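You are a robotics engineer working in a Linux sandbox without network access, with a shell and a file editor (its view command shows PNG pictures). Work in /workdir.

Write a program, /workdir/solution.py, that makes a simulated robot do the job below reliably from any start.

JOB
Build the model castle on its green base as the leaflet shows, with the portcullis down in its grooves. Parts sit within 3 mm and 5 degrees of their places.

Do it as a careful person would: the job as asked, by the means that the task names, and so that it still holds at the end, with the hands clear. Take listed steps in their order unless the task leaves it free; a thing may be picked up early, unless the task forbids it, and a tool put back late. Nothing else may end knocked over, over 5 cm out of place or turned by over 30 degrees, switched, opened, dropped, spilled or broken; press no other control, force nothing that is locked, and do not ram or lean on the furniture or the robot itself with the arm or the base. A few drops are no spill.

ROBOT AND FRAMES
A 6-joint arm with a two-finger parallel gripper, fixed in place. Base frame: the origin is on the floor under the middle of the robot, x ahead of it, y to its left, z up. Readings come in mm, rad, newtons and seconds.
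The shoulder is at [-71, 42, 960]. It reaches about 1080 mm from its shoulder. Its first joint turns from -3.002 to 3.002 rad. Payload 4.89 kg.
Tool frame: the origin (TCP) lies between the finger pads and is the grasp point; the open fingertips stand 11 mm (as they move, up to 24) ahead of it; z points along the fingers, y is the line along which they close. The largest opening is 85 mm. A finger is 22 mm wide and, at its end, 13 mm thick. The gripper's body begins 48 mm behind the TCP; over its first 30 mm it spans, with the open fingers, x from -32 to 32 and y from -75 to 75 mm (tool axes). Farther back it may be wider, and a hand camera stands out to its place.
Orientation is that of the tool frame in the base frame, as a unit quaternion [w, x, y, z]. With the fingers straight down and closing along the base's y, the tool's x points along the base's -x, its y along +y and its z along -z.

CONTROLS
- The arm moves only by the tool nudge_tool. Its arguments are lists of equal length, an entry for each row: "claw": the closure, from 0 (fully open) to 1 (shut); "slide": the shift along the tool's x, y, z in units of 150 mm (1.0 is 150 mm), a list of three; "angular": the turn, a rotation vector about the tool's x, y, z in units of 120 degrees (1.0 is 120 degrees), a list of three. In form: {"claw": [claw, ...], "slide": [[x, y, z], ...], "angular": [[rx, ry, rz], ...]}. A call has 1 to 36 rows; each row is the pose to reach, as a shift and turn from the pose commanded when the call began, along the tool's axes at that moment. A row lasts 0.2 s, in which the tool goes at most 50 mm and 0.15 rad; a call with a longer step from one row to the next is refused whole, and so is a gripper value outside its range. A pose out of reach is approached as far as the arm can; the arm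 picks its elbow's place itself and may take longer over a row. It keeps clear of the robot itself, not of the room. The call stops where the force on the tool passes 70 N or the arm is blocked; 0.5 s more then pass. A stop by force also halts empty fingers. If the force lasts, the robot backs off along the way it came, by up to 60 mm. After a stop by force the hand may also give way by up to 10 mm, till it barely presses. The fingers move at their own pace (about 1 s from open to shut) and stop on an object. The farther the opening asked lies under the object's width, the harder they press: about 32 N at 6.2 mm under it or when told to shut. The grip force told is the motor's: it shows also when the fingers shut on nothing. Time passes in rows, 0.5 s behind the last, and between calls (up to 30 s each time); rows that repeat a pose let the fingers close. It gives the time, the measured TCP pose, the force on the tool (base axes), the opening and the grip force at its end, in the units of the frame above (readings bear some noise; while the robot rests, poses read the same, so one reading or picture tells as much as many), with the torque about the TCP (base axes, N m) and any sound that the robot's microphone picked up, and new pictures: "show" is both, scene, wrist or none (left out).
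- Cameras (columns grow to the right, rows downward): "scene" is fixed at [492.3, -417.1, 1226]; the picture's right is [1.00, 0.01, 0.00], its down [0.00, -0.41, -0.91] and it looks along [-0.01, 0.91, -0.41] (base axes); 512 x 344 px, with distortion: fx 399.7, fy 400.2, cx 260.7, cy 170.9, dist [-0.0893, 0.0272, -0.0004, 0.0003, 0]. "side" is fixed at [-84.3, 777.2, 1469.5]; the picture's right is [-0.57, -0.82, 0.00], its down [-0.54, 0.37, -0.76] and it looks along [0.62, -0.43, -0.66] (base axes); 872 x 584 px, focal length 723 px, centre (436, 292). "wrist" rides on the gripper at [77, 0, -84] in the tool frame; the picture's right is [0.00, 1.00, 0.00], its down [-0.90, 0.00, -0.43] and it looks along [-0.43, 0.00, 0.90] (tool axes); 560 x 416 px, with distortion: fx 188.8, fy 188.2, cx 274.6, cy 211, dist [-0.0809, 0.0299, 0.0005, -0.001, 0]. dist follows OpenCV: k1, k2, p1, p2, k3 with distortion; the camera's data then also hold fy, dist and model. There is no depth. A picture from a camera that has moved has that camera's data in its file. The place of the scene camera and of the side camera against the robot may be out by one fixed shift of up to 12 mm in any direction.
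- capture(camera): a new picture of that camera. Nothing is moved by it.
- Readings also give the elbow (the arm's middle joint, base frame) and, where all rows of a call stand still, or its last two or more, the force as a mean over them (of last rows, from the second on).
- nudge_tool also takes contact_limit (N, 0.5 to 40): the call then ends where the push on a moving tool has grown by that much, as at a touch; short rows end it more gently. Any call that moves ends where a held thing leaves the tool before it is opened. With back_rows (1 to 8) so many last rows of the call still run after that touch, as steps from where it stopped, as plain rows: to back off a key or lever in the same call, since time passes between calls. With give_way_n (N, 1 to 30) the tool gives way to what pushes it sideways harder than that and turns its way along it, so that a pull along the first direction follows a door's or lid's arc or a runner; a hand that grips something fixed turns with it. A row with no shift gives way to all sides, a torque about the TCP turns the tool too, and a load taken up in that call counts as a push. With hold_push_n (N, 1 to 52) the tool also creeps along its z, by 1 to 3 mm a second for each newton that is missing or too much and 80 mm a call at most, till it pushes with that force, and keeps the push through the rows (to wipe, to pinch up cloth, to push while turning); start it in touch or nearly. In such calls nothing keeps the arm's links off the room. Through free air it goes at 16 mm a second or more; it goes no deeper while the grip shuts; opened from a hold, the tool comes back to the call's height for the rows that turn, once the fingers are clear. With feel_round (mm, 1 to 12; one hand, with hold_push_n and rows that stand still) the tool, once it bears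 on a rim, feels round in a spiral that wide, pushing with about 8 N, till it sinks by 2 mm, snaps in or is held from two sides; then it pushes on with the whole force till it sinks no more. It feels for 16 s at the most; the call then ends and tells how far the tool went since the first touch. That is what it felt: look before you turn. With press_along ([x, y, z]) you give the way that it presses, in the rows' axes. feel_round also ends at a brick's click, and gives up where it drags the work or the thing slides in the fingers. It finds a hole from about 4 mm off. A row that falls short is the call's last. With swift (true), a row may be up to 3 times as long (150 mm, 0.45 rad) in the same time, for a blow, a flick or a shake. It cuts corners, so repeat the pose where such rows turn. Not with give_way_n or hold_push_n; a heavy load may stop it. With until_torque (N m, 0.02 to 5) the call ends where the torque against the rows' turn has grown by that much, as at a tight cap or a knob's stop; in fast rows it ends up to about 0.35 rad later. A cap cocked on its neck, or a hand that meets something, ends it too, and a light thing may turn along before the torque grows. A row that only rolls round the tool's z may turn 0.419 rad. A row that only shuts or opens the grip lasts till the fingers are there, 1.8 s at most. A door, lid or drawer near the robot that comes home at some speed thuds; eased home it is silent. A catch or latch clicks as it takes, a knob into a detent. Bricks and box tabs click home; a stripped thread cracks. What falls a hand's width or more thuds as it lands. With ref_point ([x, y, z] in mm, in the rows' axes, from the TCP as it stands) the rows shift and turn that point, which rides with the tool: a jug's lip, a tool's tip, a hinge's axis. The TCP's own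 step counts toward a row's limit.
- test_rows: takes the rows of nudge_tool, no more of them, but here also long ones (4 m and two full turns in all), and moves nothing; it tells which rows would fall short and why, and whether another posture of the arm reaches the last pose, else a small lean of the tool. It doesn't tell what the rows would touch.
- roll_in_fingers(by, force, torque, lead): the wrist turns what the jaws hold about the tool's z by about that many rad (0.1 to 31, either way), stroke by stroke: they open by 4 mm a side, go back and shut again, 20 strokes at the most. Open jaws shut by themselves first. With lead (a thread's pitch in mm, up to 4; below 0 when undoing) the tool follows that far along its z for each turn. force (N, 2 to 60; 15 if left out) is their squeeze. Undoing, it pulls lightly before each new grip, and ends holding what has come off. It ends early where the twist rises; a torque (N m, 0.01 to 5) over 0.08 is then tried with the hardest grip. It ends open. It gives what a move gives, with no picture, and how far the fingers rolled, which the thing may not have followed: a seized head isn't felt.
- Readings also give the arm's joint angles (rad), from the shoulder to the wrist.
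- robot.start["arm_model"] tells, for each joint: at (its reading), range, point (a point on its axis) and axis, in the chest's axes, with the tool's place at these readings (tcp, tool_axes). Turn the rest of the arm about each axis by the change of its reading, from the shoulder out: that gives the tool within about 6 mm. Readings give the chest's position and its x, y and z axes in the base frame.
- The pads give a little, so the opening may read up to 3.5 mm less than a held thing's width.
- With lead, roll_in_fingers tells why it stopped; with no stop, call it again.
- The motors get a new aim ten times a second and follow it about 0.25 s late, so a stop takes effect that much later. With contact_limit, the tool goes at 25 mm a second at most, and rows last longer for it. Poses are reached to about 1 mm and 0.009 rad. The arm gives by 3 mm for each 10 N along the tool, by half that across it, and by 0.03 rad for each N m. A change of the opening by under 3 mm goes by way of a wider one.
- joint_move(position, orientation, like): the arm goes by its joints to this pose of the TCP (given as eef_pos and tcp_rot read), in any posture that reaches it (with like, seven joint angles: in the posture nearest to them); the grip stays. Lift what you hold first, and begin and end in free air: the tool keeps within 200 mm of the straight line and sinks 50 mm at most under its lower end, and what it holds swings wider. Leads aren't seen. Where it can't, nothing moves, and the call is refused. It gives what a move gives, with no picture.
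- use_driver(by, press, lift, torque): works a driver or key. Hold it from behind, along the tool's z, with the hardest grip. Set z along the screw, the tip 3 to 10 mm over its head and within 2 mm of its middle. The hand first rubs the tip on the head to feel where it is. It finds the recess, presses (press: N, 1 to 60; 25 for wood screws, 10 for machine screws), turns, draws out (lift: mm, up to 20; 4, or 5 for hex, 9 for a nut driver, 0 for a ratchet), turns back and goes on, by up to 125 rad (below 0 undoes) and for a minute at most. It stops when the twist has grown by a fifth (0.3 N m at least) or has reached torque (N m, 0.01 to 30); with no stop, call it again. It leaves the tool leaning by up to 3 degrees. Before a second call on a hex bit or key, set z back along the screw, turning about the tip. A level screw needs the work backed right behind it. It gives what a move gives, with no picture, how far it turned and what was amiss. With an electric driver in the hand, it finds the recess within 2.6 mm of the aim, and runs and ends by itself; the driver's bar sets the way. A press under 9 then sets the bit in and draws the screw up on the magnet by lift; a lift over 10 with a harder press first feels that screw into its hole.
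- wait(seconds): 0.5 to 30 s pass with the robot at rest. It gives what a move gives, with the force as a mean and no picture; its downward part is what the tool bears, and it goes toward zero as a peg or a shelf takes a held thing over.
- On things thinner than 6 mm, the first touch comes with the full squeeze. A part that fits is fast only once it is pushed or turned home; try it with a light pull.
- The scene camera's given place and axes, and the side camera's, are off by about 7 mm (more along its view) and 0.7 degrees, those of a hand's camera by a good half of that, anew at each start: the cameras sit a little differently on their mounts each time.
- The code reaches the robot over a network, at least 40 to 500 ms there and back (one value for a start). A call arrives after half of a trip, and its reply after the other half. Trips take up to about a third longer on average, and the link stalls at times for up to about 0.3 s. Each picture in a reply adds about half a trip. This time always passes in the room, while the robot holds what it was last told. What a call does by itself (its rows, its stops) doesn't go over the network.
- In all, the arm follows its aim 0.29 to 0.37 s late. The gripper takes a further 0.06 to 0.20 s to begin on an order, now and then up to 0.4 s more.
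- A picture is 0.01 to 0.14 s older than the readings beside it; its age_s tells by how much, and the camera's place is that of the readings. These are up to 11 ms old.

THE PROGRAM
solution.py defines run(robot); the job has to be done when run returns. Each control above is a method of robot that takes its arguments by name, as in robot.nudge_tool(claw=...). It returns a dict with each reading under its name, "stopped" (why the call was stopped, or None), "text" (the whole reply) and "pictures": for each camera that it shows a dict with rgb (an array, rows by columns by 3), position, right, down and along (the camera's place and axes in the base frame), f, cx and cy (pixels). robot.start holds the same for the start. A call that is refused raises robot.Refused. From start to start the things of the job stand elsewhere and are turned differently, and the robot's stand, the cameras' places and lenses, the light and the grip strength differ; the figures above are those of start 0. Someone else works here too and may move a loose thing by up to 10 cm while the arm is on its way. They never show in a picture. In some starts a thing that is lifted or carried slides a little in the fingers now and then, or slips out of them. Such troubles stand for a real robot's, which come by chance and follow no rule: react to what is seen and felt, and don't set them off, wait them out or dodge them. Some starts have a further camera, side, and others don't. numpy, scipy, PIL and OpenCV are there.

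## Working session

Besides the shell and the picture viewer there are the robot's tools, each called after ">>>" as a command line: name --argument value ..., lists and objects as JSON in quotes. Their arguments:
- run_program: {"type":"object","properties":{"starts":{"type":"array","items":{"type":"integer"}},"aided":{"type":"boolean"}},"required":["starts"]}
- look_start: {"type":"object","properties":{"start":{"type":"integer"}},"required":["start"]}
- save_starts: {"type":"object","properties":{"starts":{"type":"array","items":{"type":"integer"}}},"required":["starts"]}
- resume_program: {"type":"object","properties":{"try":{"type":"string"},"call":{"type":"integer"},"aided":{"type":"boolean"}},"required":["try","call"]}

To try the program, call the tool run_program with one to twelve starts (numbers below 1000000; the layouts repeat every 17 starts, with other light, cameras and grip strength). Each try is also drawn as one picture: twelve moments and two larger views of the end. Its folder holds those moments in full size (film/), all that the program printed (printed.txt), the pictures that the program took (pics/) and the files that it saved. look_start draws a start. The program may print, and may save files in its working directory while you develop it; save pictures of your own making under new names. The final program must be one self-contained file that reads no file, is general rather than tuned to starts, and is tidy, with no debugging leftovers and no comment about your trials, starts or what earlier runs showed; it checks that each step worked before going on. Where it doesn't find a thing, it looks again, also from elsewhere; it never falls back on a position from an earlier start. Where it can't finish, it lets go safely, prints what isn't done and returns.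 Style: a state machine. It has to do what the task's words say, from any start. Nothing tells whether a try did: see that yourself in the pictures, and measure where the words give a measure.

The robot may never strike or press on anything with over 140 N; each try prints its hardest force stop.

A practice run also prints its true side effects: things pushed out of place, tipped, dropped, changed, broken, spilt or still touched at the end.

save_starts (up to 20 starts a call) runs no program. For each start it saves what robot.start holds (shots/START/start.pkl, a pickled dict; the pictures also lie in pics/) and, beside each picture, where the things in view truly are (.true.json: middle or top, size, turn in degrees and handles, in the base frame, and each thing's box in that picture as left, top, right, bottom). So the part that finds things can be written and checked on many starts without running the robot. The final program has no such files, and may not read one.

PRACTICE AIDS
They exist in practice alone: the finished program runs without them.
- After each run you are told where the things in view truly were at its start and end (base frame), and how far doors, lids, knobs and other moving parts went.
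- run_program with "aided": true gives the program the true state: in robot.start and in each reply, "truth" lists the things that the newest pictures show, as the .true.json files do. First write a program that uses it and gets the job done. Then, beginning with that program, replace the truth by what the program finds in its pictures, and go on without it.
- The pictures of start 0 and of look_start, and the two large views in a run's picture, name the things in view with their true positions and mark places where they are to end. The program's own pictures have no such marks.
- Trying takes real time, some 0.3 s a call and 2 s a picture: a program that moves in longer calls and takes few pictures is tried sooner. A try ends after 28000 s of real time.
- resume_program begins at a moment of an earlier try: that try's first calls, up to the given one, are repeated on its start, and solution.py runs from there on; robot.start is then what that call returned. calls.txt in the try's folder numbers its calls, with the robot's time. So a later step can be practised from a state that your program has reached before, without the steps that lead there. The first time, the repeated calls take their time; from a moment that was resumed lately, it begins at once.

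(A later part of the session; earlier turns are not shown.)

```bash
cd /workdir/dev; cat src/45_hand.py src/50_base.py src/55_find.py
```

```text
# ---------------------------------------------------------------- the hand and its camera

MAT_COLOUR = (-0.16, -0.19)


def tip_ahead(opening):
    """How far the fingertips stand ahead of the TCP."""
    return math.sqrt(57.5 ** 2 - (opening / 2 - 5.7) ** 2) - 33


def hand_blocks(opening):
    """The hand as convex blocks, each a half width along the tool's x and a profile in its y and z."""
    face, tip = opening / 2, tip_ahead(opening)
    swing = 0.7 - math.asin((face - 5.7) / 57.5)
    y, z = 30.6 + 31.7 * math.cos(swing - 0.12), -83.5 + 31.7 * math.sin(swing - 0.12)
    finger = [(11, [(face, tip), (face + 13, tip), (face + 13, tip - 38), (face, tip - 38)]),
              (13.5, [(face + 5, tip - 22), (face + 14, tip - 22), (face + 31, tip - 46), (face + 31, tip - 57), (face + 2, tip - 50)]),
              (19.5, [(face + 2, tip - 39), (face + 14, tip - 41), (20, -80), (6, -76)]),
              (11, [(face + 20, tip - 51), (face + 31, tip - 47), (y + 7, z + 4), (y + 7, z - 7), (30, -90)])]
    palm = [(32, [(-24, -56), (24, -56), (43, -80), (43, -150), (-43, -150), (-43, -80)])]
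    return [(half, np.array(profile) * [side, 1]) for half, profile in finger for side in (1, -1)] \
        + [(half, np.array(profile, float)) for half, profile in palm]


@lru_cache
def hand_skin(opening):
    """Points over the hand, its camera and the arm's last link, in the tool's frame."""
    points = [(x, y, z) for x in (-64, -50, 50, 68, 85, 102) for y in (-18, 0, 18) for z in (-72, -95, -118)]
    points += [(50 * math.cos(a), 50 * math.sin(a), z) for a in np.arange(12) * math.pi / 6 for z in (-140, -175, -210)]
    for half, profile in hand_blocks(opening):
        rim = np.vstack([profile] + [along_line(a, b, 6)[0][:, :2] for a, b in
                                     zip(np.c_[profile, profile[:, 0] * 0], np.roll(np.c_[profile, profile[:, 0] * 0], 1, 0))])
        points += [(x, y, z) for x in np.linspace(-half, half, 5) for y, z in rim if z > -115]
    return np.array(points, float)


def bareness(tones, colours):
    """How surely each pixel shows a bare surface: smooth, and of one of these colours."""
    tones = blur(tones, 1.1)
    miss = np.full(tones.shape[:2], 9, np.float32)
    for colour in colours:
        miss = np.minimum(miss, np.hypot(tones[..., 1] - colour[0], 0.7 * (tones[..., 2] - colour[1])))
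    ripple = np.sqrt(blur((tones[..., 0] - blur(tones[..., 0], 1.5)) ** 2, 1.5))
    return np.clip((0.13 - miss) / 0.05, 0, 1) * np.clip((0.03 - ripple) / 0.018, 0, 1)


class Camera:
    """The hand camera. Its mount is known roughly at first, and exactly once it is calibrated."""

    def __init__(self, arm):
        self.arm, self.white, self.bare = arm, np.zeros(3, np.float32), []
        self.nominal = self.mount = inverse(arm.pose) @ View(arm.reply["pictures"]["wrist"]).pose

    def view(self, reply):
        """The hand camera's picture in a reply, with the hand masked out."""
        view = View(reply["pictures"]["wrist"])
        view.tool = pose(reply["eef_pos"], view.pose[:3, :3] @ self.nominal[:3, :3].T)
        view.pose = view.tool @ self.mount
        for half, profile in hand_blocks(reply["grip_width"]):
            profile = np.maximum(profile, [-99, -100])
            rim = np.vstack([profile + (np.roll(profile, 1, 0) - profile) * t for t in (0, 0.33, 0.67)])
            pixels = view.project(apply(view.tool, [(x, y, z) for x in (-half, 0, half) for y, z in rim]))
            cv2.fillConvexPoly(view.clear, cv2.convexHull(np.clip(pixels, -2000, 2000).astype(np.int32)), 0)
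        view.tones -= self.white
        view.free = bareness(view.tones, self.bare)
        margin = 17 if self.mount is self.nominal else 7
        view.clear = cv2.erode(view.clear, np.ones((margin, margin), np.uint8))
        return view

    def learn_colours(self, views, base):
        """Takes the base's pegs as white, and the colour round the base as the table's."""
        def colour(points):
            pixels = [view.project(apply(base.pose, points)) for view in views]
            return np.median(np.vstack([sample(v.tones, p)[v.shows(p)] for v, p in zip(views, pixels)]), axis=0)
        white = colour([(x + d, y, PLATE + 7) for x in (-85, 85) for y in (-60, 60) for d in (-2, 0, 2)])
        table = colour([(x, y, 0) for x in range(-200, 201, 8) for y in range(-90, 180, 8) if abs(x) > 140 or y > 115])
        self.white, self.bare = self.white + white, [(table - white)[1:], MAT_COLOUR]

    def look(self, *goals, **options):
        """Moves through the goals (or stays), and takes a picture at rest."""
        if not self.arm.move(*(goals or [self.arm.pose]), rest=2, show="wrist", **options):
            self.arm.move(self.arm.pose, rest=1, show="wrist")
        return self.view(self.arm.reply)


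IN_HAND = np.array([1.0, 0.5, 0.15, 0.01, 0.025, 0.012])  # freedom of a held part, in the tool's axes
SLID_IN_HAND = np.array([2.5, 0.7, 4, 0.015, 0.2, 0.03])


def patterns(view):
    """The picture's grain and its level edges, both freed of light and shade."""
    fine = blur(view.tones[..., 0], 0.7) - blur(view.tones[..., 0], 2.0)
    ledges = cv2.blur(np.linalg.norm(np.gradient(blur(view.tones * np.float32([1, 0.5, 0.5]), 0.7), axis=0), axis=2), (3, 1))
    ledges /= blur(ledges, 3) + 0.012
    return fine / np.sqrt(blur(fine ** 2, 4) + 1e-4), ledges - blur(ledges, 2.5)


class Load:
    """A part in the fingers. It rides with the hand camera, so it looks the same for as long as it doesn't slide."""

    def __init__(self, arm, part, view):
        self.arm, self.shape, self.width, self.squeeze = arm, part.shape, arm.opening, arm.squeeze
        self.gripped = self.in_hand = inverse(view.tool) @ part.pose
        outline = np.zeros_like(view.clear)
        for solid in part.shape.solids:
            cv2.fillConvexPoly(outline, cv2.convexHull(np.round(view.project(apply(part.pose, solid.corners))).astype(np.int32)), 1)
        masks = cv2.erode(outline, np.ones((5, 5))), cv2.dilate(cv2.erode(outline, np.ones((1, 3))), np.ones((5, 1)))
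        self.pixels = [np.argwhere(mask * view.clear > 0)[:, ::-1] for mask in masks]
        self.patterns = [sample(image, pixels) for image, pixels in zip(patterns(view), self.pixels)]

    @property
    def part(self):
        return Thing(self.shape, self.arm.pose @ self.in_hand)

    @property
    def grip(self):
        return Grip(inverse(self.in_hand), self.width)

    @property
    def is_gone(self):
        return self.arm.opening < self.width - min(3.5, 0.6 * self.width)

    def likeness(self, view):
        """How well the part's pattern matches where it was, and at best higher or lower in the picture."""
        if len(self.pixels[0]) < 250:
            return 1.0, 0.0
        shifts, match = np.arange(-20, 21), 0
        for image, pixels, before in zip(patterns(view), self.pixels, self.patterns):
            now = sample(image, pixels + np.outer(shifts, [0, 1])[:, None])
            match = match + unit(now - now.mean(1, keepdims=True)) @ unit(before - before.mean()) / 2
        return match[abs(shifts) < 2].max(), match[abs(shifts) > 1].max()

    def track(self, view, others):
        """Refits the part to the view, and returns whether it is still held as it was gripped."""
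        held, slid = (Thing(self.shape, view.tool @ self.gripped) for _ in range(2))
        frame, (here, elsewhere) = view.tool[:3, :3], self.likeness(view)
        agreement = fit(held, [view], others, IN_HAND, frame, NARROW)
        firm = self.arm.squeeze > 0.6 * self.squeeze and elsewhere < here + 0.17
        if not firm or here < 0.25:
            starts = [shifted(turned(slid.pose, frame[:, 1] * turn, view.tool[:3, 3]), -UP * drop)
                      for drop in (0, -6, 3, 6, 10, 14, 19) for turn in (0, -0.15, 0.15)]
            firm &= best_fit(slid, starts, [view], others, freedom=SLID_IN_HAND, frame=frame) < agreement + 0.1
        self.in_hand = inverse(view.tool) @ (held if firm else slid).pose
        log("  in hand" if firm else "  SLID", f"{agreement:.2f}", (self.in_hand - self.gripped)[:3, 3].round(1), (rotation_vector((self.in_hand @ inverse(self.gripped))[:3, :3]) / DEG).round(1), self.arm.squeeze, f"like {here:.2f} {elsewhere:.2f}")
        return firm


# ---------------------------------------------------------------- finding the base, and calibrating on it

TABLE_GUESS = 740.0


def greenness(tones):
    return 0.25 * tones[..., 2] - 0.8 * tones[..., 1]


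def find_base(views, around, span, step):
    """The pose at which the lawn's pattern best matches the views, and the match (1 is perfect)."""
    chart = Chart(upright(*around), (-span - 170,) * 2, (span + 170,) * 2, step)
    window = Chart(np.eye(4), (-170, -170), (170, 170), step)
    maps = [chart.flatten(view, view.tones, PLATE) for view in views]
    green = sum((greenness(tones) - np.median(greenness(view.tones))) * shown for (tones, shown), view in zip(maps, views))
    green = np.clip(green / (sum(shown for _, shown in maps) + 1e-3), 0.05, 0.4)
    best = (-1.0, None)
    for yaw in np.arange(-180, 180, 1.5 * step) * DEG:
        x, y, _ = (window.places(window.all_cells()) @ rotation(UP * yaw)).transpose(2, 0, 1)
        lawn = (abs(x) < 115) & (abs(y) < 90) & ((abs(x) > 85) | (abs(y) > 60)) & ((abs(x) > 16) | (y > 0))
        area = (abs(x) < 135) & (abs(y) < 110)
        pattern = ((lawn - lawn[area].mean()) * area).astype(np.float32)
        match, mean, square = (cv2.matchTemplate(image, kernel, cv2.TM_CCORR) for image, kernel in
                               ((green, pattern / np.linalg.norm(pattern)), (green, np.float32(area)), (green ** 2, np.float32(area))))
        _, score, _, cell = cv2.minMaxLoc(match / np.sqrt(np.maximum(square - mean ** 2 / area.sum(), 0) + 1e-3 * area.sum()))
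        best = max(best, (score, upright(*(chart.places(cell) + [170, 170, 0]), yaw)), key=lambda pair: pair[0])
    return best[1], best[0]


def texture(tones, shown, scale):
    """The pattern at one scale, freed of shadows; at coarse scales that of the lawn."""
    image = greenness(tones) if scale > 2.5 else tones[..., 0]
    image = blur(image * shown, scale) / (blur(shown, scale) + 1e-3) - blur(image * shown, 3 * scale) / (blur(shown, 3 * scale) + 1e-3)
    return image / np.sqrt(blur(image ** 2 * shown, 10) / (blur(shown, 10) + 1e-3) + 1e-5)


def calibrate(camera, views, base):
    """Adjusts the camera's mount and the base's height till the lawn and yard look the same in all views.

    Returns how alike they then look (1 is perfect).
    """
    likeness = 0.0
    for scale in (6, 6, 4, 4, 3, 3, 2, 2, 1.4, 1.4, 1, 1, 1):
        chart = Chart(base.pose, (-112, -87), (112, 87), 1.0)
        points = chart.places(chart.all_cells(), PLATE)
        flat = clearance(BASE.table, apply(inverse(base.pose), points.reshape(-1, 3)) + 4 * UP) > 3.9
        flat = cv2.erode(np.float32(flat.reshape(points.shape[:2])), np.ones((5, 5), np.uint8))
        maps = [chart.flatten(view, view.tones, PLATE) for view in views]
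        images = np.array([texture(tones, shown, scale) for tones, shown in maps])
        weights = np.array([cv2.erode(shown, np.ones((7, 7), np.uint8)) * flat for _, shown in maps])
        shares = weights / (weights.sum(0) + 1e-3)
        mean = (images * shares).sum(0)
        dy, dx = ((np.gradient(images, axis=axis) * shares).sum(0) for axis in (1, 2))
        rise = np.dstack([dx, dy, 0 * dx]) @ base.pose[:3, :3].T
        jacobian = []
        for view in views:
            ray = points - view.eye
            across = rise - UP * ((rise * ray).sum(-1) / ray[..., 2])[..., None]
            jacobian.append(np.dstack([across @ view.pose[:3, :3], np.cross(ray, across) @ view.pose[:3, :3] / 200, -across[..., 2]]))
        jacobian = np.array(jacobian)
        jacobian -= (jacobian * shares[..., None]).sum(0)
        rows = (jacobian * weights[..., None]).reshape(-1, 7)
        step = np.linalg.solve(rows.T @ rows + 20 / scale ** 2 * np.eye(7), rows.T @ (images - mean).ravel())
        camera.mount = camera.mount @ pose(step[:3], rotation(step[3:6] / 200))
        base.pose = shifted(base.pose, UP * step[6])
        for view in views:
            view.pose = view.tool @ camera.mount
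        likeness = float((mean ** 2 * weights).sum() / (images ** 2 * weights).sum())
    return likeness


# ---------------------------------------------------------------- finding parts

# For each material: its chroma (with the pegs as white) and how far it may be from that.
COLOURS = {"pale": (0.02, 0.03, 0.13), "slate": (0.05, 0.06, 0.14), "stone": (0.10, 0.12, 0.18), "wood": (0.36, 0.42, 0.25),
           "dark": (0.45, 0.33, 0.25), "brown": (0.58, 0.26, 0.25), "red": (1.4, 0.25, 0.95), "blue": (-0.6, -0.7, 0.5),
           "gold": (0.2, 0.3, 1.5), "lawn": (-0.1, 0.6, 0.6)}


def faces_seen(thing, view, others):
    """The pixels of the thing's skin, and which of them the view shows."""
    points, normals = thing.skin, thing.shape.skin_normal @ thing.pose[:3, :3].T
    return view.project(points), ((unit(view.eye - points) * normals).sum(1) > 0.3) & in_sight(view, points + 0.5 * normals, [thing, *others])


def colour_match(thing, views, others=()):
    """How much of the thing's visible surface has the colour it should, in warmer or cooler light; each material counts."""
    wanted = np.array([COLOURS[m] for m in thing.shape.skin_material])
    warmths = np.array([-0.2, -0.1, 0, 0.1])[:, None, None]
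    seen, right = np.zeros(len(wanted)), np.zeros((len(warmths), len(wanted)))
    for view in views:
        pixels, shown = faces_seen(thing, view, others)
        chroma = np.mean([sample(view.tones, pixels + d) for d in product((-0.7, 0.7), repeat=2)], 0)[:, 1:]
        seen += shown
        right += shown * (np.linalg.norm(chroma - warmths - wanted[:, :2], axis=2) < wanted[:, 2])
    groups = [thing.shape.skin_material == m for m in set(thing.shape.skin_material)]
    return float(sum(right[:, g].sum(1) / math.sqrt(seen[g].sum() + 1) for g in groups).max()
                 / (sum(seen[g].sum() / math.sqrt(seen[g].sum() + 1) for g in groups) + 1))


def bare_share(thing, views, others=()):
    """How much of the thing's visible surface looks like bare table."""
    bare = [sample(view.free, pixels)[shown] for view in views for pixels, shown in [faces_seen(thing, view, others)]]
    return float(sum(part.sum() for part in bare) / (sum(map(len, bare)) + 15))


def best_views(thing, views, count=5):
    """The nearest views that show most of the thing."""
    points = thing.skin[::7]
    shown = [view for view in views if view.shows(view.project(points)).mean() > 0.6]
    return sorted(shown, key=lambda view: np.linalg.norm(view.eye - thing.middle))[:count]


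def template(shape, rest):
    """What a resting shape should leave on the charts: (kind of plane, height, points, values) for each."""
    points, ways, weights = shape.edges(apply(inverse(rest), (0.1, 0.2, 5000)))
    points, ways = apply(rest, points), ways @ rest[:3, :3].T
    weights = weights * np.hypot(ways[:, 0], ways[:, 1]) ** 2 * np.where(points[:, 2] < 1.5, 0.25, 1)
    heights = (np.round(points[:, 2] / 3) * 3).astype(int)
    levels = sorted(set(heights), key=lambda h: -weights[heights == h].sum())[:3]
    values = -weights * np.exp(2j * np.arctan2(ways[:, 1], ways[:, 0])) / weights[np.isin(heights, levels)].sum()
    terms = [(edge_plane, h, points[heights == h], values[heights == h]) for h in levels]
    span = np.arange(-shape.reach - 35, shape.reach + 35, 2.0)
    for height in (6, 6 * round(apply(rest, shape.corners)[:, 2].max() * 0.11)):
        grid = np.array([(x, y, height) for x in span for y in span])
        distance = clearance(shape.hull, apply(inverse(rest), grid))
        inside, ring = distance < -0.5, (distance > 4) & (distance < 10)
        values = 0.2 * (inside / max(inside.sum(), 1) - ring / max(ring.sum(), 1))
        terms.append((filled_plane, height, grid[inside | ring], values[inside | ring]))
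    return terms


class Scan:
    """Scores every place and turn of a shape against what several views show of the table."""

    def __init__(self, chart, views):
        self.chart, self.views, self.spectra = chart, views, {}
        self.size = tuple(next_fast_len(n + 40) for n in chart.size[::-1])

    def spectrum(self, kind, height):
        if (kind, height) not in self.spectra:
            plane = blur(kind(self.chart, self.views, height), 0.7)
            plane = plane if plane.ndim == 2 else plane[..., 0] + np.complex64(1j) * plane[..., 1]
            self.spectra[kind, height] = fft2(plane, self.size)
        return self.spectra[kind, height]

    def peaks(self, terms, yaws, count, allowed, apart=16):
        """The poses at which a template scores best, with their scores."""
        best, best_yaw = np.zeros((2, *allowed.shape), np.float32)
        for yaw in yaws:
            product = 0
            for kind, height, points, values in terms:
                cells = np.round(apply(upright(0, 0, 0, yaw), points)[:, :2] / self.chart.step).astype(int)
                kernel = np.zeros(self.size, np.complex64)
                np.add.at(kernel, (cells[:, 1], cells[:, 0]), values * np.exp(2j * yaw * (kind is edge_plane)))
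                product = product + self.spectrum(kind, height) * fft2(kernel).conj()
            score = ifft2(product).real[:best.shape[0], :best.shape[1]] * allowed
            best_yaw[score > best] = yaw
            best = np.maximum(best, score)
        found = []
        for _ in range(count):
            _, score, _, cell = cv2.minMaxLoc(best)
            found.append((pose(self.chart.places(cell), self.chart.origin[:3, :3]) @ upright(0, 0, 0, best_yaw[cell[::-1]]), score))
            cv2.circle(best, cell, round(apart / self.chart.step), 0, -1)
        return found

    def leaflets(self):
        """The leaflets that stand behind the chart's middle, found by the whole line of their foot or by its right end."""
        boards, allowed = [], self.chart.all_cells()[..., 1] > 0.5 * self.chart.size[1]
        for length, count in ((446, 3), (190, 8)):
            points = np.array([(x, y, 0.0) for x in range(-length, 25, 2) for y in range(-10, 13, 2)])
            beyond, y = abs(points[:, 0] + 211) - 211, points[:, 1]
            zones = [(beyond < 0) & (y > 0), (beyond < 0) & (y < 0), (abs(beyond + 12) < 12) & (y > 0), (beyond > 2) & (y > 0)]
            values = sum(sign * zone / zone.sum() for sign, zone in zip((0.3, -0.3, 0.2, -0.2), zones))
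            terms = [(kind, 0, points, values) for kind in (filled_plane, paper_plane)]
            boards += [Thing(LEAFLET, place) for place, _ in self.peaks(terms, np.arange(-14, 15) * DEG, count, allowed, 40)]
        agreement = {board: fit(board, self.views, widths=(4, 3, 2, 1)) for board in boards}
        for board in (board for board in boards if 0.5 < agreement[board] < 0.7):
            starts = [board.pose @ upright(x, 0, 0) for x in (0, -60, -40, -20, 20, 40, 60)]
            agreement[board] = best_fit(board, starts, self.views, widths=(4, 3, 2, 1))
        found = []
        for board in sorted(boards, key=agreement.get, reverse=True):
            log("leaflet", apply(inverse(self.chart.origin), board.pose[:3, 3]).round(), round(agreement[board], 2), quiet=True)
            if agreement[board] > 0.68 and all(gap(board.pose, other.pose) > 400 for other in found):
                found.append(board)
        return found

    def parts(self, shape, count, known, rests=(np.eye(4),)):
        """Up to count things of this shape, apart from the known things, in any of these resting poses."""
        allowed = distance_to(relief(self.chart, known) > 1, self.chart) > 6
        guesses, merits, found = [], {}, []
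        for rest in rests:
            period = shape.turn if tilt(rest) < 0.01 else 2 * math.pi
            yaws = np.linspace(0, period, max(1, round(period * shape.reach / 3.5)), endpoint=False)
            guesses += [(score, Thing(shape, place @ rest)) for place, score in self.peaks(template(shape, rest), yaws, 70, allowed)]
        for rank, (score, thing) in enumerate(sorted(guesses, key=lambda pair: -pair[0])):
            if score < 0.2 or (rank > count + 2 and sum(merits[one] > 0.97 for one in found) == count):
                break
            views = best_views(thing, self.views)
            if fit(thing, views, known) > 0.45 and colour_match(thing, views, known) > 0.4:
                merits[thing] = refit(thing, views, known) + 0.2 * colour_match(thing, views, known) + 0.2 * score
                found = []
                for one in sorted(merits, key=merits.get, reverse=True):
                    if merits[one] > 0.88 and len(found) < count and not any(overlap(one, other) for other in [*known, *found]):
                        found.append(one)
        log("  ", shape.name, [(round(merits[t], 2), t in found) for t in sorted(merits, key=merits.get, reverse=True)[:count + 2]], quiet=True)
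        return found


def refit(thing, views, others):
    """Fits a resting thing, also trying the poses that its rows of merlons could be mistaken for."""
    starts = [thing.pose]
    if thing.shape in (LONG_WALL, SHORT_WALL, LINTEL, PIER):
        starts += [thing.pose @ upright(x, 0, 0) for x in (-13, -6, 6, 13)]
    if thing.shape is PIER:
        starts += [thing.pose @ upright(x, 0, 0, math.pi) for x in (-8, 0, 8)]
    if thing.shape is BATTLEMENT and abs(thing.pose[2, 2]) > 0.5:
        starts += [thing.pose @ upright(0, 0, 0, a * DEG) for a in (15, 30)]
    level = apply(thing.pose, thing.shape.corners)[:, 2].min()
    return best_fit(thing, [start for start in starts if abs(apply(start, thing.shape.corners)[:, 2].min() - level) < 1], views, others)


def rests_of(shape):
    """The poses in which a shape can rest: upright first, then fallen."""
    return [resting(shape, rotation(np.array(turn) * DEG)) for turn in [(0, 0, 0), *FALLS[shape]]]


def support(thing, views, others):
    """Fits the thing, and returns by how many pixels' worth its edges show better than they would by chance."""
    agreement = fit(thing, views, others) - 0.5 * bare_share(thing, views, others)
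    return (agreement - 0.5) * sum(edge_profiles(thing, view, others)[2].sum() for view in views)


def rivals(thing):
    """The thing in each way that it could rest on its spot, square to how it seems to rest."""
    x, y, _ = thing.pose[:3, np.argmin(abs(thing.pose[2, :2]))]
    spot = (*thing.middle[:2], thing.corners[:, 2].min())
    return [Thing(thing.shape, upright(*spot, math.atan2(y, x) + turn * DEG) @ rest)
            for rest in rests_of(thing.shape) for turn in (0, 90, 180, 270)]


def confirm(thing, views, others):
    """Returns whether the views bear out how the thing seems to rest; if they don't, it gets the best rival's pose."""
    supports = {rival: support(rival, views, others) for rival in rivals(thing)}
    best, own = max(supports, key=supports.get), support(Thing(thing.shape, thing.pose), views, others)
    log("  confirm", thing.shape.name, round(tilt(thing.pose) / DEG), round(own), [(round(tilt(r.pose) / DEG), round(supports[r])) for r in sorted(supports, key=supports.get, reverse=True)[:6]])
    if supports[best] < 1.15 * own:
        return True
    thing.pose = best.pose
    return False


def overlap(thing, other):
    """Whether two things would have to reach into each other."""
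    if np.linalg.norm(thing.middle - other.middle) > thing.shape.reach + other.shape.reach:
        return False
    return any(clearance(a.shape.hull, apply(inverse(a.pose) @ b.pose, b.shape.skin - 1.5 * b.shape.skin_normal)).min() < -1.4
               for a, b in ((thing, other), (other, thing)))
```

```bash
cd /workdir/dev; cat src/60_scene.py src/65_plan.py
```

```text
# ---------------------------------------------------------------- what is known of the table

FINDING_ORDER = (CONE, SHORT_DRUM, TURRET, TALL_DRUM, KEEP, PORTCULLIS, BATTLEMENT, ROOF, LINTEL, LONG_WALL, PIER, SHORT_WALL)

ON_PEG = np.array([1.5, 1.5, 0.4, 0.012, 0.012, 0.04])  # freedom of a seated part
OFF_PEG = np.array([2, 2, 2, 0.03, 0.03, 0.05])  # and of one that may not be
IN_GROOVES = np.array([0.1, 0.1, 1, 0.05, 0.05, 0.05])  # the share of these that is left to the portcullis


class Scene:
    """The base with what is built on it, the loose parts, and everything that is to be left alone."""

    def __init__(self, base):
        self.base, self.slots = base, castle_plan()
        self.loose, self.fixed, self.holder = [], [], None
        self.blocked = []  # poses that the tool was kept from reaching
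        self.chart = Chart(base.pose, (-520, -180), (400, 460), 2.0)
        self.table = base.pose[2, 3]
        self.clutter = np.zeros(self.chart.size[::-1], np.float32)  # heights of things that belong to no model
        self.table_top = np.zeros(self.chart.size[::-1], np.uint8)

    @property
    def built(self):
        return [slot.part for slot in self.slots if slot.part]

    @property
    def things(self):
        return [self.base, *self.built, *self.loose, *self.fixed]

    def place_of(self, slot):
        """Where a slot's part is to go, given the play of the parts that bear it."""
        play = [apply(under.part.pose, UP * under.shape.height) - apply(self.base.pose @ under.seat, UP * under.shape.height)
                for under in slot.on]
        return shifted(self.base.pose @ slot.seat, sum(play) / max(len(play), 1) * LEVEL)

    def missing(self, shape):
        """How many parts of this shape are neither built in nor found."""
        return sum(slot.shape is shape and not slot.part for slot in self.slots) - sum(part.shape is shape for part in self.loose)

    def find_missing(self, scan, fallen=False):
        """Looks in the scan for all missing parts: standing, or also fallen."""
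        for shape in FINDING_ORDER:
            if shape is PORTCULLIS and self.missing(shape):
                for both in scan.parts(PORTCULLIS_IN_HOLDER, 1, self.others(self.holder)):
                    self.fixed = [t for t in self.fixed if t is not self.holder]
                    self.holder = Thing(HOLDER, both.pose)
                    self.fixed.append(self.holder)
                    self.loose.append(Thing(PORTCULLIS, shifted(both.pose, UP * HOLDER_FLOOR)))
            if self.missing(shape) and (fallen or shape is not PORTCULLIS):
                self.loose += scan.parts(shape, self.missing(shape), self.things, rests_of(shape)[:None if fallen else 1])

    def moved(self, views):
        """The loose parts in whose places the views show bare table."""
        near = [part for part in self.loose if min(np.linalg.norm(view.eye - part.middle) for view in views) < 330]
        return [part for part in near if bare_share(part, best_views(part, views), self.others(part)) > 0.45]

    def review(self, scan):
        """Brings the loose parts up to date with a scan: those that no longer fit are looked for like missing ones."""
        doubtful, moved, known = [], self.moved(scan.views), list(self.loose)
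        for part in self.loose:
            views, trial = [v for v in best_views(part, scan.views) if np.linalg.norm(v.eye - part.middle) < 330], Thing(part.shape, part.pose)
            if len(views) > 1 and part not in moved:
                agreement = best_fit(trial, [part.pose], views, self.others(part))
                log("  review", part.shape.name, len(views), round(agreement, 2), round(gap(trial.pose, part.pose), 1), quiet=True)
                if agreement > 0.66:
                    part.pose = trial.pose
                else:
                    doubtful.append(part)
        self.loose = [part for part in self.loose if part not in doubtful + moved]
        self.find_missing(scan, fallen=True)
        for part in self.loose:
            if part not in known and part.shape is not PORTCULLIS:
                confirm(part, best_views(part, scan.views), self.others(part))
        for part in doubtful:
            if self.missing(part.shape) and not any(overlap(part, other) for other in self.loose):
                self.loose.append(part)

    def map_the_rest(self, views):
        """Maps the part of the table that the kit stands on, and the small things that no model explains."""
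        outline = self.chart.cells(np.vstack([thing.corners for thing in [self.base, *self.loose]]))
        cv2.fillConvexPoly(self.table_top, cv2.convexHull(outline.astype(np.int32)), 1)
        solid = np.cumprod([carved_plane(self.chart, views, height) for height in range(3, 76, 9)], axis=0, dtype=np.uint8)
        known = distance_to(relief(self.chart, self.things) > 1, self.chart) < 9
        count, labels, boxes, _ = cv2.connectedComponentsWithStats(
            cv2.morphologyEx(solid[0] * ~known, cv2.MORPH_OPEN, np.ones((4, 4), np.uint8)))
        heights = cv2.dilate(solid.sum(0, dtype=np.float32) * 9, np.ones((3, 3), np.uint8))
        self.clutter[:] = 0
        for label in range(1, count):
            blob = labels == label
            if boxes[label, cv2.CC_STAT_AREA] * self.chart.step ** 2 < 9000 and heights[blob].max() > 20:
                self.clutter[blob] = heights[blob]

    def heights(self, chart, without=None):
        """The height of the known things, and of the clutter, over each cell of a chart."""
        return (relief(chart, [thing for thing in self.things if thing is not without]),
                sample(self.clutter, self.chart.cells(chart.places(chart.all_cells()))))

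    def skyline(self, floor=0.0):
        """A function that tells how far points have to rise to be over everything near them, and floor over the table."""
        heights = cv2.dilate(np.maximum(*self.heights(self.chart)), cv2.getStructuringElement(cv2.MORPH_ELLIPSE, (15, 15)))
        heights = np.maximum(heights, floor) + self.table
        return lambda points: sample(heights, self.chart.cells(points)) - points[:, 2]

    def chart_around(self, place, span, step):
        x, y, _ = apply(inverse(self.chart.origin), place)
        return Chart(self.chart.origin, (x - span, y - span), (x + span, y + span), step)

    def others(self, *things):
        return [thing for thing in self.things if thing not in things]

    def refit_castle(self, views, others=(), **options):
        """Fits the base, with all that is built on it, to the views; returns the agreement."""
        return fit(self.base, views, [*self.loose, *others], riders=self.built, **options)

    def move_castle(self, to):
        motion = to @ inverse(self.base.pose)
        for thing in [self.base, *self.built]:
            thing.pose = motion @ thing.pose

    def uncovered(self):
        """The slots whose parts are built in and have nothing over them."""
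        built = [slot for slot in self.slots if slot.part]
        return [slot for slot in built if not any(gap(slot.seat, other.seat) < 42 and other.seat[2, 3] > slot.seat[2, 3] for other in built)]

    def is_seated(self, slot, views):
        """Measures a built-in part in the views, and returns whether it sits in its place."""
        part, others, seat = slot.part, self.others(slot.part), self.base.pose @ slot.seat
        free, share = Thing(part.shape, part.pose), IN_GROOVES if part.shape is PORTCULLIS else 1
        agreement = best_fit(free, [shifted(part.pose, UP * height) for height in (0, 4, 7.5)], views, others, freedom=OFF_PEG * share)
        off = inverse(seat) @ free.pose
        distance = np.linalg.norm(apply(off, part.shape.middle) - part.shape.middle)
        angle = math.hypot(tilt(off), wrap(heading(off), part.shape.turn) if part.shape.turn else 0)
        seated = agreement > 0.55 + 0.6 * bare_share(free, views, others) and distance < 3 and angle < 5 * DEG
        log("  placed" if seated else "  NOTE off", part.shape.name, round(agreement, 2), ((free.middle - apply(seat, part.shape.middle)) @ self.base.pose[:3, :3]).round(1), round(angle / DEG, 1))
        if seated:
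            fit(part, views, others, ON_PEG * share, widths=NARROW)
        else:
            part.pose = free.pose
        return seated


# ---------------------------------------------------------------- choosing grips and ways

@dataclass
class Pinch:
    """Where an upright shape is held: its width and height there, and how far the fingertips reach past that."""
    width: float
    height: float
    depth: float
    offsets: tuple = (0,)
    yaws: tuple = (0,)


PINCHES = {KEEP: Pinch(42, 54, 14, (0, -12, 12)), TALL_DRUM: Pinch(40, 36, 14), SHORT_DRUM: Pinch(41, 21, 14),
           LONG_WALL: Pinch(14, 24, 13, (0, -20, 20, -45, 45)), SHORT_WALL: Pinch(14, 24, 13, (0, -15, 15, -30, 30)),
           PIER: Pinch(18, 36, 14, (0, -5, 5, -15, 15), (0, math.pi)), PORTCULLIS: Pinch(4, 38, 14),
           LINTEL: Pinch(24, 12, 9, (0, -15, 15, -30, 30)), BATTLEMENT: Pinch(45, 9, 6.3), CONE: Pinch(44, 9, 6.3),
           ROOF: Pinch(48, 9, 6.3), TURRET: Pinch(22, 17, 12)}
LEANS = np.array([0, -8, 8, -16, 16, -24, 24, -32, 32, -40, 40, -48, 48, -55, 55]) * DEG


@dataclass
class Grip:
    """The tool's pose in a part's frame, and the part's width between the fingers."""
    tool: np.ndarray
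    width: float
    cost: float = 0.0


@lru_cache
def grips(shape):
    """The ways to hold an upright shape. A leaning hand holds it nearer the pads' low edge, to clear the table."""
    pinch, found = PINCHES[shape], []
    hand = hand_skin(round(pinch.width + 4))
    for yaw, offset, lean, shorter in product(pinch.yaws, pinch.offsets, LEANS, (0, 5) if pinch.depth > 10 else (0,)):
        for aside in (0, 5):
            depth = min(pinch.depth - shorter, (pinch.height - 2.5 - (11 - aside) * abs(math.sin(lean))) / math.cos(lean))
            contact = downward((offset, 0, pinch.height), yaw) @ pose(axes=rotation([0, lean, 0]))
            tool = contact @ pose((math.copysign(aside, lean), 0, depth - tip_ahead(pinch.width)))
            if depth > 3.8 and clearance(shape.table, apply(tool, hand)).min() > 1:
                found.append(Grip(tool, pinch.width, 4 * abs(lean) + abs(offset) / 30 + aside / 5 + shorter / 5))
                break
    return sorted(found, key=cost_of)


def quarter_turns(shape, axes, angles=(-math.pi / 2, math.pi / 2)):
    """The quarter turns of a resting shape about its level axes that the fingers can span: axis, angle, new axes."""
    return [(axis, angle, rotation(axes[:, axis] * angle) @ axes) for axis in range(3) for angle in angles
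            if abs(axes[2, axis]) < 0.1 and np.ptp(shape.corners[:, axis]) < FULL_OPENING - 4]


def turns_to_stand(shape, axes, limit=2):
    """How many quarter turns set a resting shape on its foot, or so nearly that it settles there."""
    if axes[2, 2] > 0.8:
        return 0
    return 1 + min((turns_to_stand(shape, new, limit - 1) for _, _, new in quarter_turns(shape, axes) if limit), default=math.inf)


def turning_grips(shape, axes, axis, angle):
    """The ways to hold a resting shape across one of its axes, aslant, so that the hand can turn it by the angle.

    Those that have the camera on top are preferred.
    """
    rests = [resting(shape, axes), resting(shape, rotation(axes[:, axis] * angle) @ axes)]
    low, high = shape.corners[:, axis].min(), shape.corners[:, axis].max()
    faces = [shape.skin[abs(shape.skin[:, axis] - end) < 1.5] for end in (low, high)]
    width, across = high - low, np.eye(3)[axis]
    hand, offsets = hand_skin(round(width + 3)), PINCHES[shape].offsets if axis else (0,)
    tips = np.array(list(product(np.arange(-shape.reach, shape.reach, 2.0), repeat=2)))
    for side, bias, offset in product((-1, 1), np.array([-7, 0, 7]) * DEG, offsets):
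        ahead = rotation(across * (bias - angle / 2)) @ -axes[2]
        frame = pose(shape.middle + across * ((low + high) / 2 - shape.middle[axis]),
                     np.c_[np.cross(side * across, ahead), side * across, ahead])
        on_pad = [((abs(off[..., 0]) < 9.5) & (abs(off[..., 1] + 17) < 14)).sum(1) / min(len(face), 14)
                  for face in faces for off in [apply(inverse(frame), face)[:, ::2] - tips[:, None]]]
        cover = np.minimum(np.minimum(*on_pad), 1)
        costs = 4 * (1 - cover) + np.linalg.norm(tips - [0, 10] - offset * frame[0, [0, 2]], axis=1) / 25 + abs(offset) / 12
        lowest = np.min([apply(rest @ frame, hand - UP * tip_ahead(width))[:, 2].min() + tips @ (rest @ frame)[2, [0, 2]] for rest in rests], 0)
        for i in sorted(np.flatnonzero((cover > 0.25) & (lowest > 1.6)), key=costs.__getitem__)[:40]:
            tool = frame @ pose((tips[i, 0], 0, tips[i, 1] - tip_ahead(width)))
            if clearance(shape.hull, apply(tool, hand)).min() > 1:
                yield Grip(tool, width, costs[i] + 8 * abs(bias) + 3 * (axes[2] @ tool[:3, 0] < -0.3))
                break


def righting_grips(shape, axes):
    """The grips by which a fallen shape can be turned nearer to standing, each with the axes that it then has."""
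    return [(grip, new) for axis, angle, new in quarter_turns(shape, axes)
            if turns_to_stand(shape, new, 1) < turns_to_stand(shape, axes) for grip in turning_grips(shape, axes, axis, angle)]


def symmetries(shape):
    period = shape.turn or 15 * DEG
    return [upright(0, 0, 0, period * k) for k in range(round(2 * math.pi / period))]


class Room:
    """How much level room there is round points near a place: to the known things, and to the clutter."""
    LEVELS = np.r_[0:140:4, 140:281:20]

    def __init__(self, scene, place, without=None):
        self.chart, self.table, self.skyline = scene.chart_around(place, 240, 1.5), scene.table, scene.skyline()
        self.blocked = scene.blocked
        self.fields = np.array([[distance_to(heights > level, self.chart) for level in self.LEVELS]
                                for heights in scene.heights(self.chart, without)], np.float16)

    def around(self, points):
        x, y = np.clip(np.round(self.chart.cells(points)), 0, self.chart.size[0] - 1).astype(int).T
        level = np.searchsorted(self.LEVELS, points[:, 2] - self.table - 1.5) - 1
        return np.where(level < 0, 0, self.fields[:, np.maximum(level, 0), y, x]).min(1).astype(float)

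    def stance(self, tool, width, via=(0, 0, 0)):
        """How good the tool's pose is for closing or opening the fingers on a part of this width."""
        arm, best = Posture(tool), NO_STANCE
        if not (arm.is_possible and reachable(shifted(tool, UP * 70)) and -tool[2, 2] > math.cos(MAX_LEAN)) \
                or self.skyline(arm.underside()).max() > 0:
            return best
        strain = 0.3 * (arm.roll / 2) ** 2 + 2 * (abs(arm.roll) > 2.7) + max(0, arm.stretch - 785) / 12
        strain += 4 * sum(gap(tool, other) < 10 and angle_between(tool, other) < 20 * DEG for other in self.blocked)
        for margin in (11, 7.5, 4.5, 2.5):
            opening = min(FULL_OPENING, round(width + 2 * margin))
            known, clutter = self.around(apply(tool, hand_skin(opening)))
            if np.any(via):
                known = min(known, self.around(apply(shifted(tool, via), hand_skin(round(width))))[0])
            cost = strain + 22 / min(margin, known + 0.01) + 10 / max(min(clutter, 15), 2)
            if known > 1.4 and cost < best.cost:
                best = Stance(tool, opening, cost)
            if min(known, clutter) > margin:
                break
        return best

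    def best_stance(self, place, shape, grip, via=(0, 0, 0)):
        """The best stance for this grip on a shape at a place, among the turns that leave the shape as it is."""
        return min((self.stance(place @ turn @ grip.tool, grip.width, via) for turn in symmetries(shape)), key=cost_of)


@dataclass
class Stance:
    """A pose of the tool at a part, with the opening at which it comes and goes."""
    tool: np.ndarray
    opening: float
    cost: float


NO_STANCE = Stance(np.eye(4), 0, math.inf)
cost_of = attrgetter("cost")


@dataclass
class Errand:
    """A part to fetch, and how. With a rest, it is first to be set down again, resting so."""
    part: Thing
    pick: Stance
    width: float
    cost: float
    rest: np.ndarray = None
    views: list = field(default_factory=list)


DETOUR = 18.0  # the cost of setting a part down and gripping it anew


def plan_errand(scene, parts, slot):
    """The best way to take one of the parts: straight to the slot, or else to a better place and pose on the table."""
    place, shape = scene.place_of(slot), slot.shape
    room, via = Room(scene, place[:3, 3]), scene.base.pose[:3, :3] @ slot.via
    place_costs = [room.best_stance(place, shape, grip, via).cost for grip in grips(shape)]
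    detour = min(place_costs) + DETOUR
    errands = [Errand(parts[0], NO_STANCE, 0, math.inf)]
    for part in parts:
        room, axes = Room(scene, part.middle, without=part), part.pose[:3, :3]
        for grip, cost in zip(grips(shape), place_costs) if turns_to_stand(shape, axes) == 0 else ():
            rest, cost = np.eye(4) if cost > detour else None, grip.cost + min(cost, detour)
            if cost < min(map(cost_of, errands)):
                pick = room.best_stance(part.pose, shape, grip)
                errands.append(Errand(part, pick, grip.width, cost + pick.cost, rest))
        if turns_to_stand(shape, axes):
            lifting = [(grip, axes) for axis, _, _ in quarter_turns(shape, axes, [0]) for grip in turning_grips(shape, axes, axis, 0)]
            for grip, new in righting_grips(shape, axes) + lifting:
                pick = room.stance(part.pose @ grip.tool, grip.width)
                cost = grip.cost + pick.cost + detour + DETOUR * turns_to_stand(shape, new)
                errands.append(Errand(part, pick, grip.width, cost, resting(shape, new)))
    return min(errands, key=cost_of)


def free_spots(scene, part, count):
    """The roomiest spots on the table that are near a part and well within reach."""
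    places = scene.chart.places(scene.chart.all_cells())
    room = distance_to((np.maximum(*scene.heights(scene.chart)) > 1) | (scene.table_top == 0), scene.chart)
    merit = np.minimum(room, part.shape.reach + 35) - 0.05 * np.linalg.norm(places - part.middle, axis=2) \
        - 0.3 * np.maximum(np.linalg.norm((places - FIRST_AXIS) * LEVEL, axis=2) - 680, 0) - 999 * (room < 12)
    for _ in range(count):
        cell = cv2.minMaxLoc(merit)[3]
        yield scene.chart.places(cell)
        cv2.circle(merit, cell, 25, -999, -1)


def plan_set_down(scene, load, rest, urgent):
    """The stance and the place for putting the held part down, resting so: on a free spot, or right below if that is urgent."""
    part, grip = load.part, load.grip
    if part.shape is PORTCULLIS and scene.holder:
        place = shifted(scene.holder.pose, UP * HOLDER_FLOOR)
        stance = Room(scene, place[:3, 3]).best_stance(place, PORTCULLIS, grip)
        return stance, stance.tool @ load.in_hand
    below = np.r_[part.middle[:2], scene.table]
    spots = [below] if urgent and sample(scene.table_top, scene.chart.cells(below)) else []
    hand = np.vstack([hand_skin(round(grip.width)), hand_skin(min(FULL_OPENING, round(grip.width + 22)))])
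    spare = max(0, 2.0 - apply(rest @ grip.tool, hand)[:, 2].min())
    onward, choices = righting_grips(part.shape, rest[:3, :3]), [(NO_STANCE, rest)]
    for spot in [*spots, *free_spots(scene, part, 4 if urgent else 8)]:
        room = Room(scene, spot)
        for turn in np.arange(-180, 180, 15) * DEG:
            place = upright(*spot, heading(part.pose @ inverse(rest)) + turn) @ rest
            stance = room.stance(shifted(place @ grip.tool, UP * spare), grip.width)
            free = room.around(apply(place, part.shape.skin) + 3 * UP).min()
            if free > 2.5 and stance.cost < math.inf:
                effort = (np.linalg.norm(spot - below) + 60 * abs(turn)) * (0.2 if urgent else 0.003)
                effort += min([g.cost + room.stance(place @ g.tool, g.width).cost for g, _ in onward] + [99 * bool(onward)])
                choices.append((Stance(stance.tool, stance.opening, stance.cost + 60 / min(free, 30) + effort), place))
    return min(choices, key=lambda choice: choice[0].cost)


def plan_way(scene, start, goal, body, floor, margin):
    """Poses over everything from above start to above goal, for the points of body (in the tool's frame).

    The body stays floor over the table and margin over things. The way bends round the leaflets where that keeps it lower.
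    """
    skyline, ways = scene.skyline(floor - margin), []
    for end, back in product((start, goal), (0, 90, 180)):
        bend = shifted(end, -back * scene.chart.origin[:3, 1])
        poses = [start, *between(start, bend, 14), *between(bend, goal, 14)] if back else [start, *between(start, goal, 14)]
        needs = np.array([p[2, 3] + max(0, skyline(apply(p, body)).max() + margin, skyline(Posture(p).underside()).max() + 8)
                          for p in poses])
        needs = np.minimum(np.maximum.accumulate(needs), np.maximum.accumulate(needs[::-1])[::-1])
        along = np.r_[0, np.cumsum([gap(p, q) + 60 * angle_between(p, q) for p, q in zip(poses, poses[1:])])]
        levels = (needs - 0.6 * np.abs(along[:, None] - along)).max(1)
        poses = [shifted(p, UP * (level - p[2, 3])) for p, level in zip(poses, levels)]
        drawn_in = max(gap(p, within_reach(p)) for p in poses)
        ways.append((levels.max() + 0.25 * along[-1] + 8 * drawn_in + 1000 * (not all(reachable(within_reach(p)) for p in poses)), poses))
    return [within_reach(p) for p in min(ways, key=lambda way: way[0])[1]]
```

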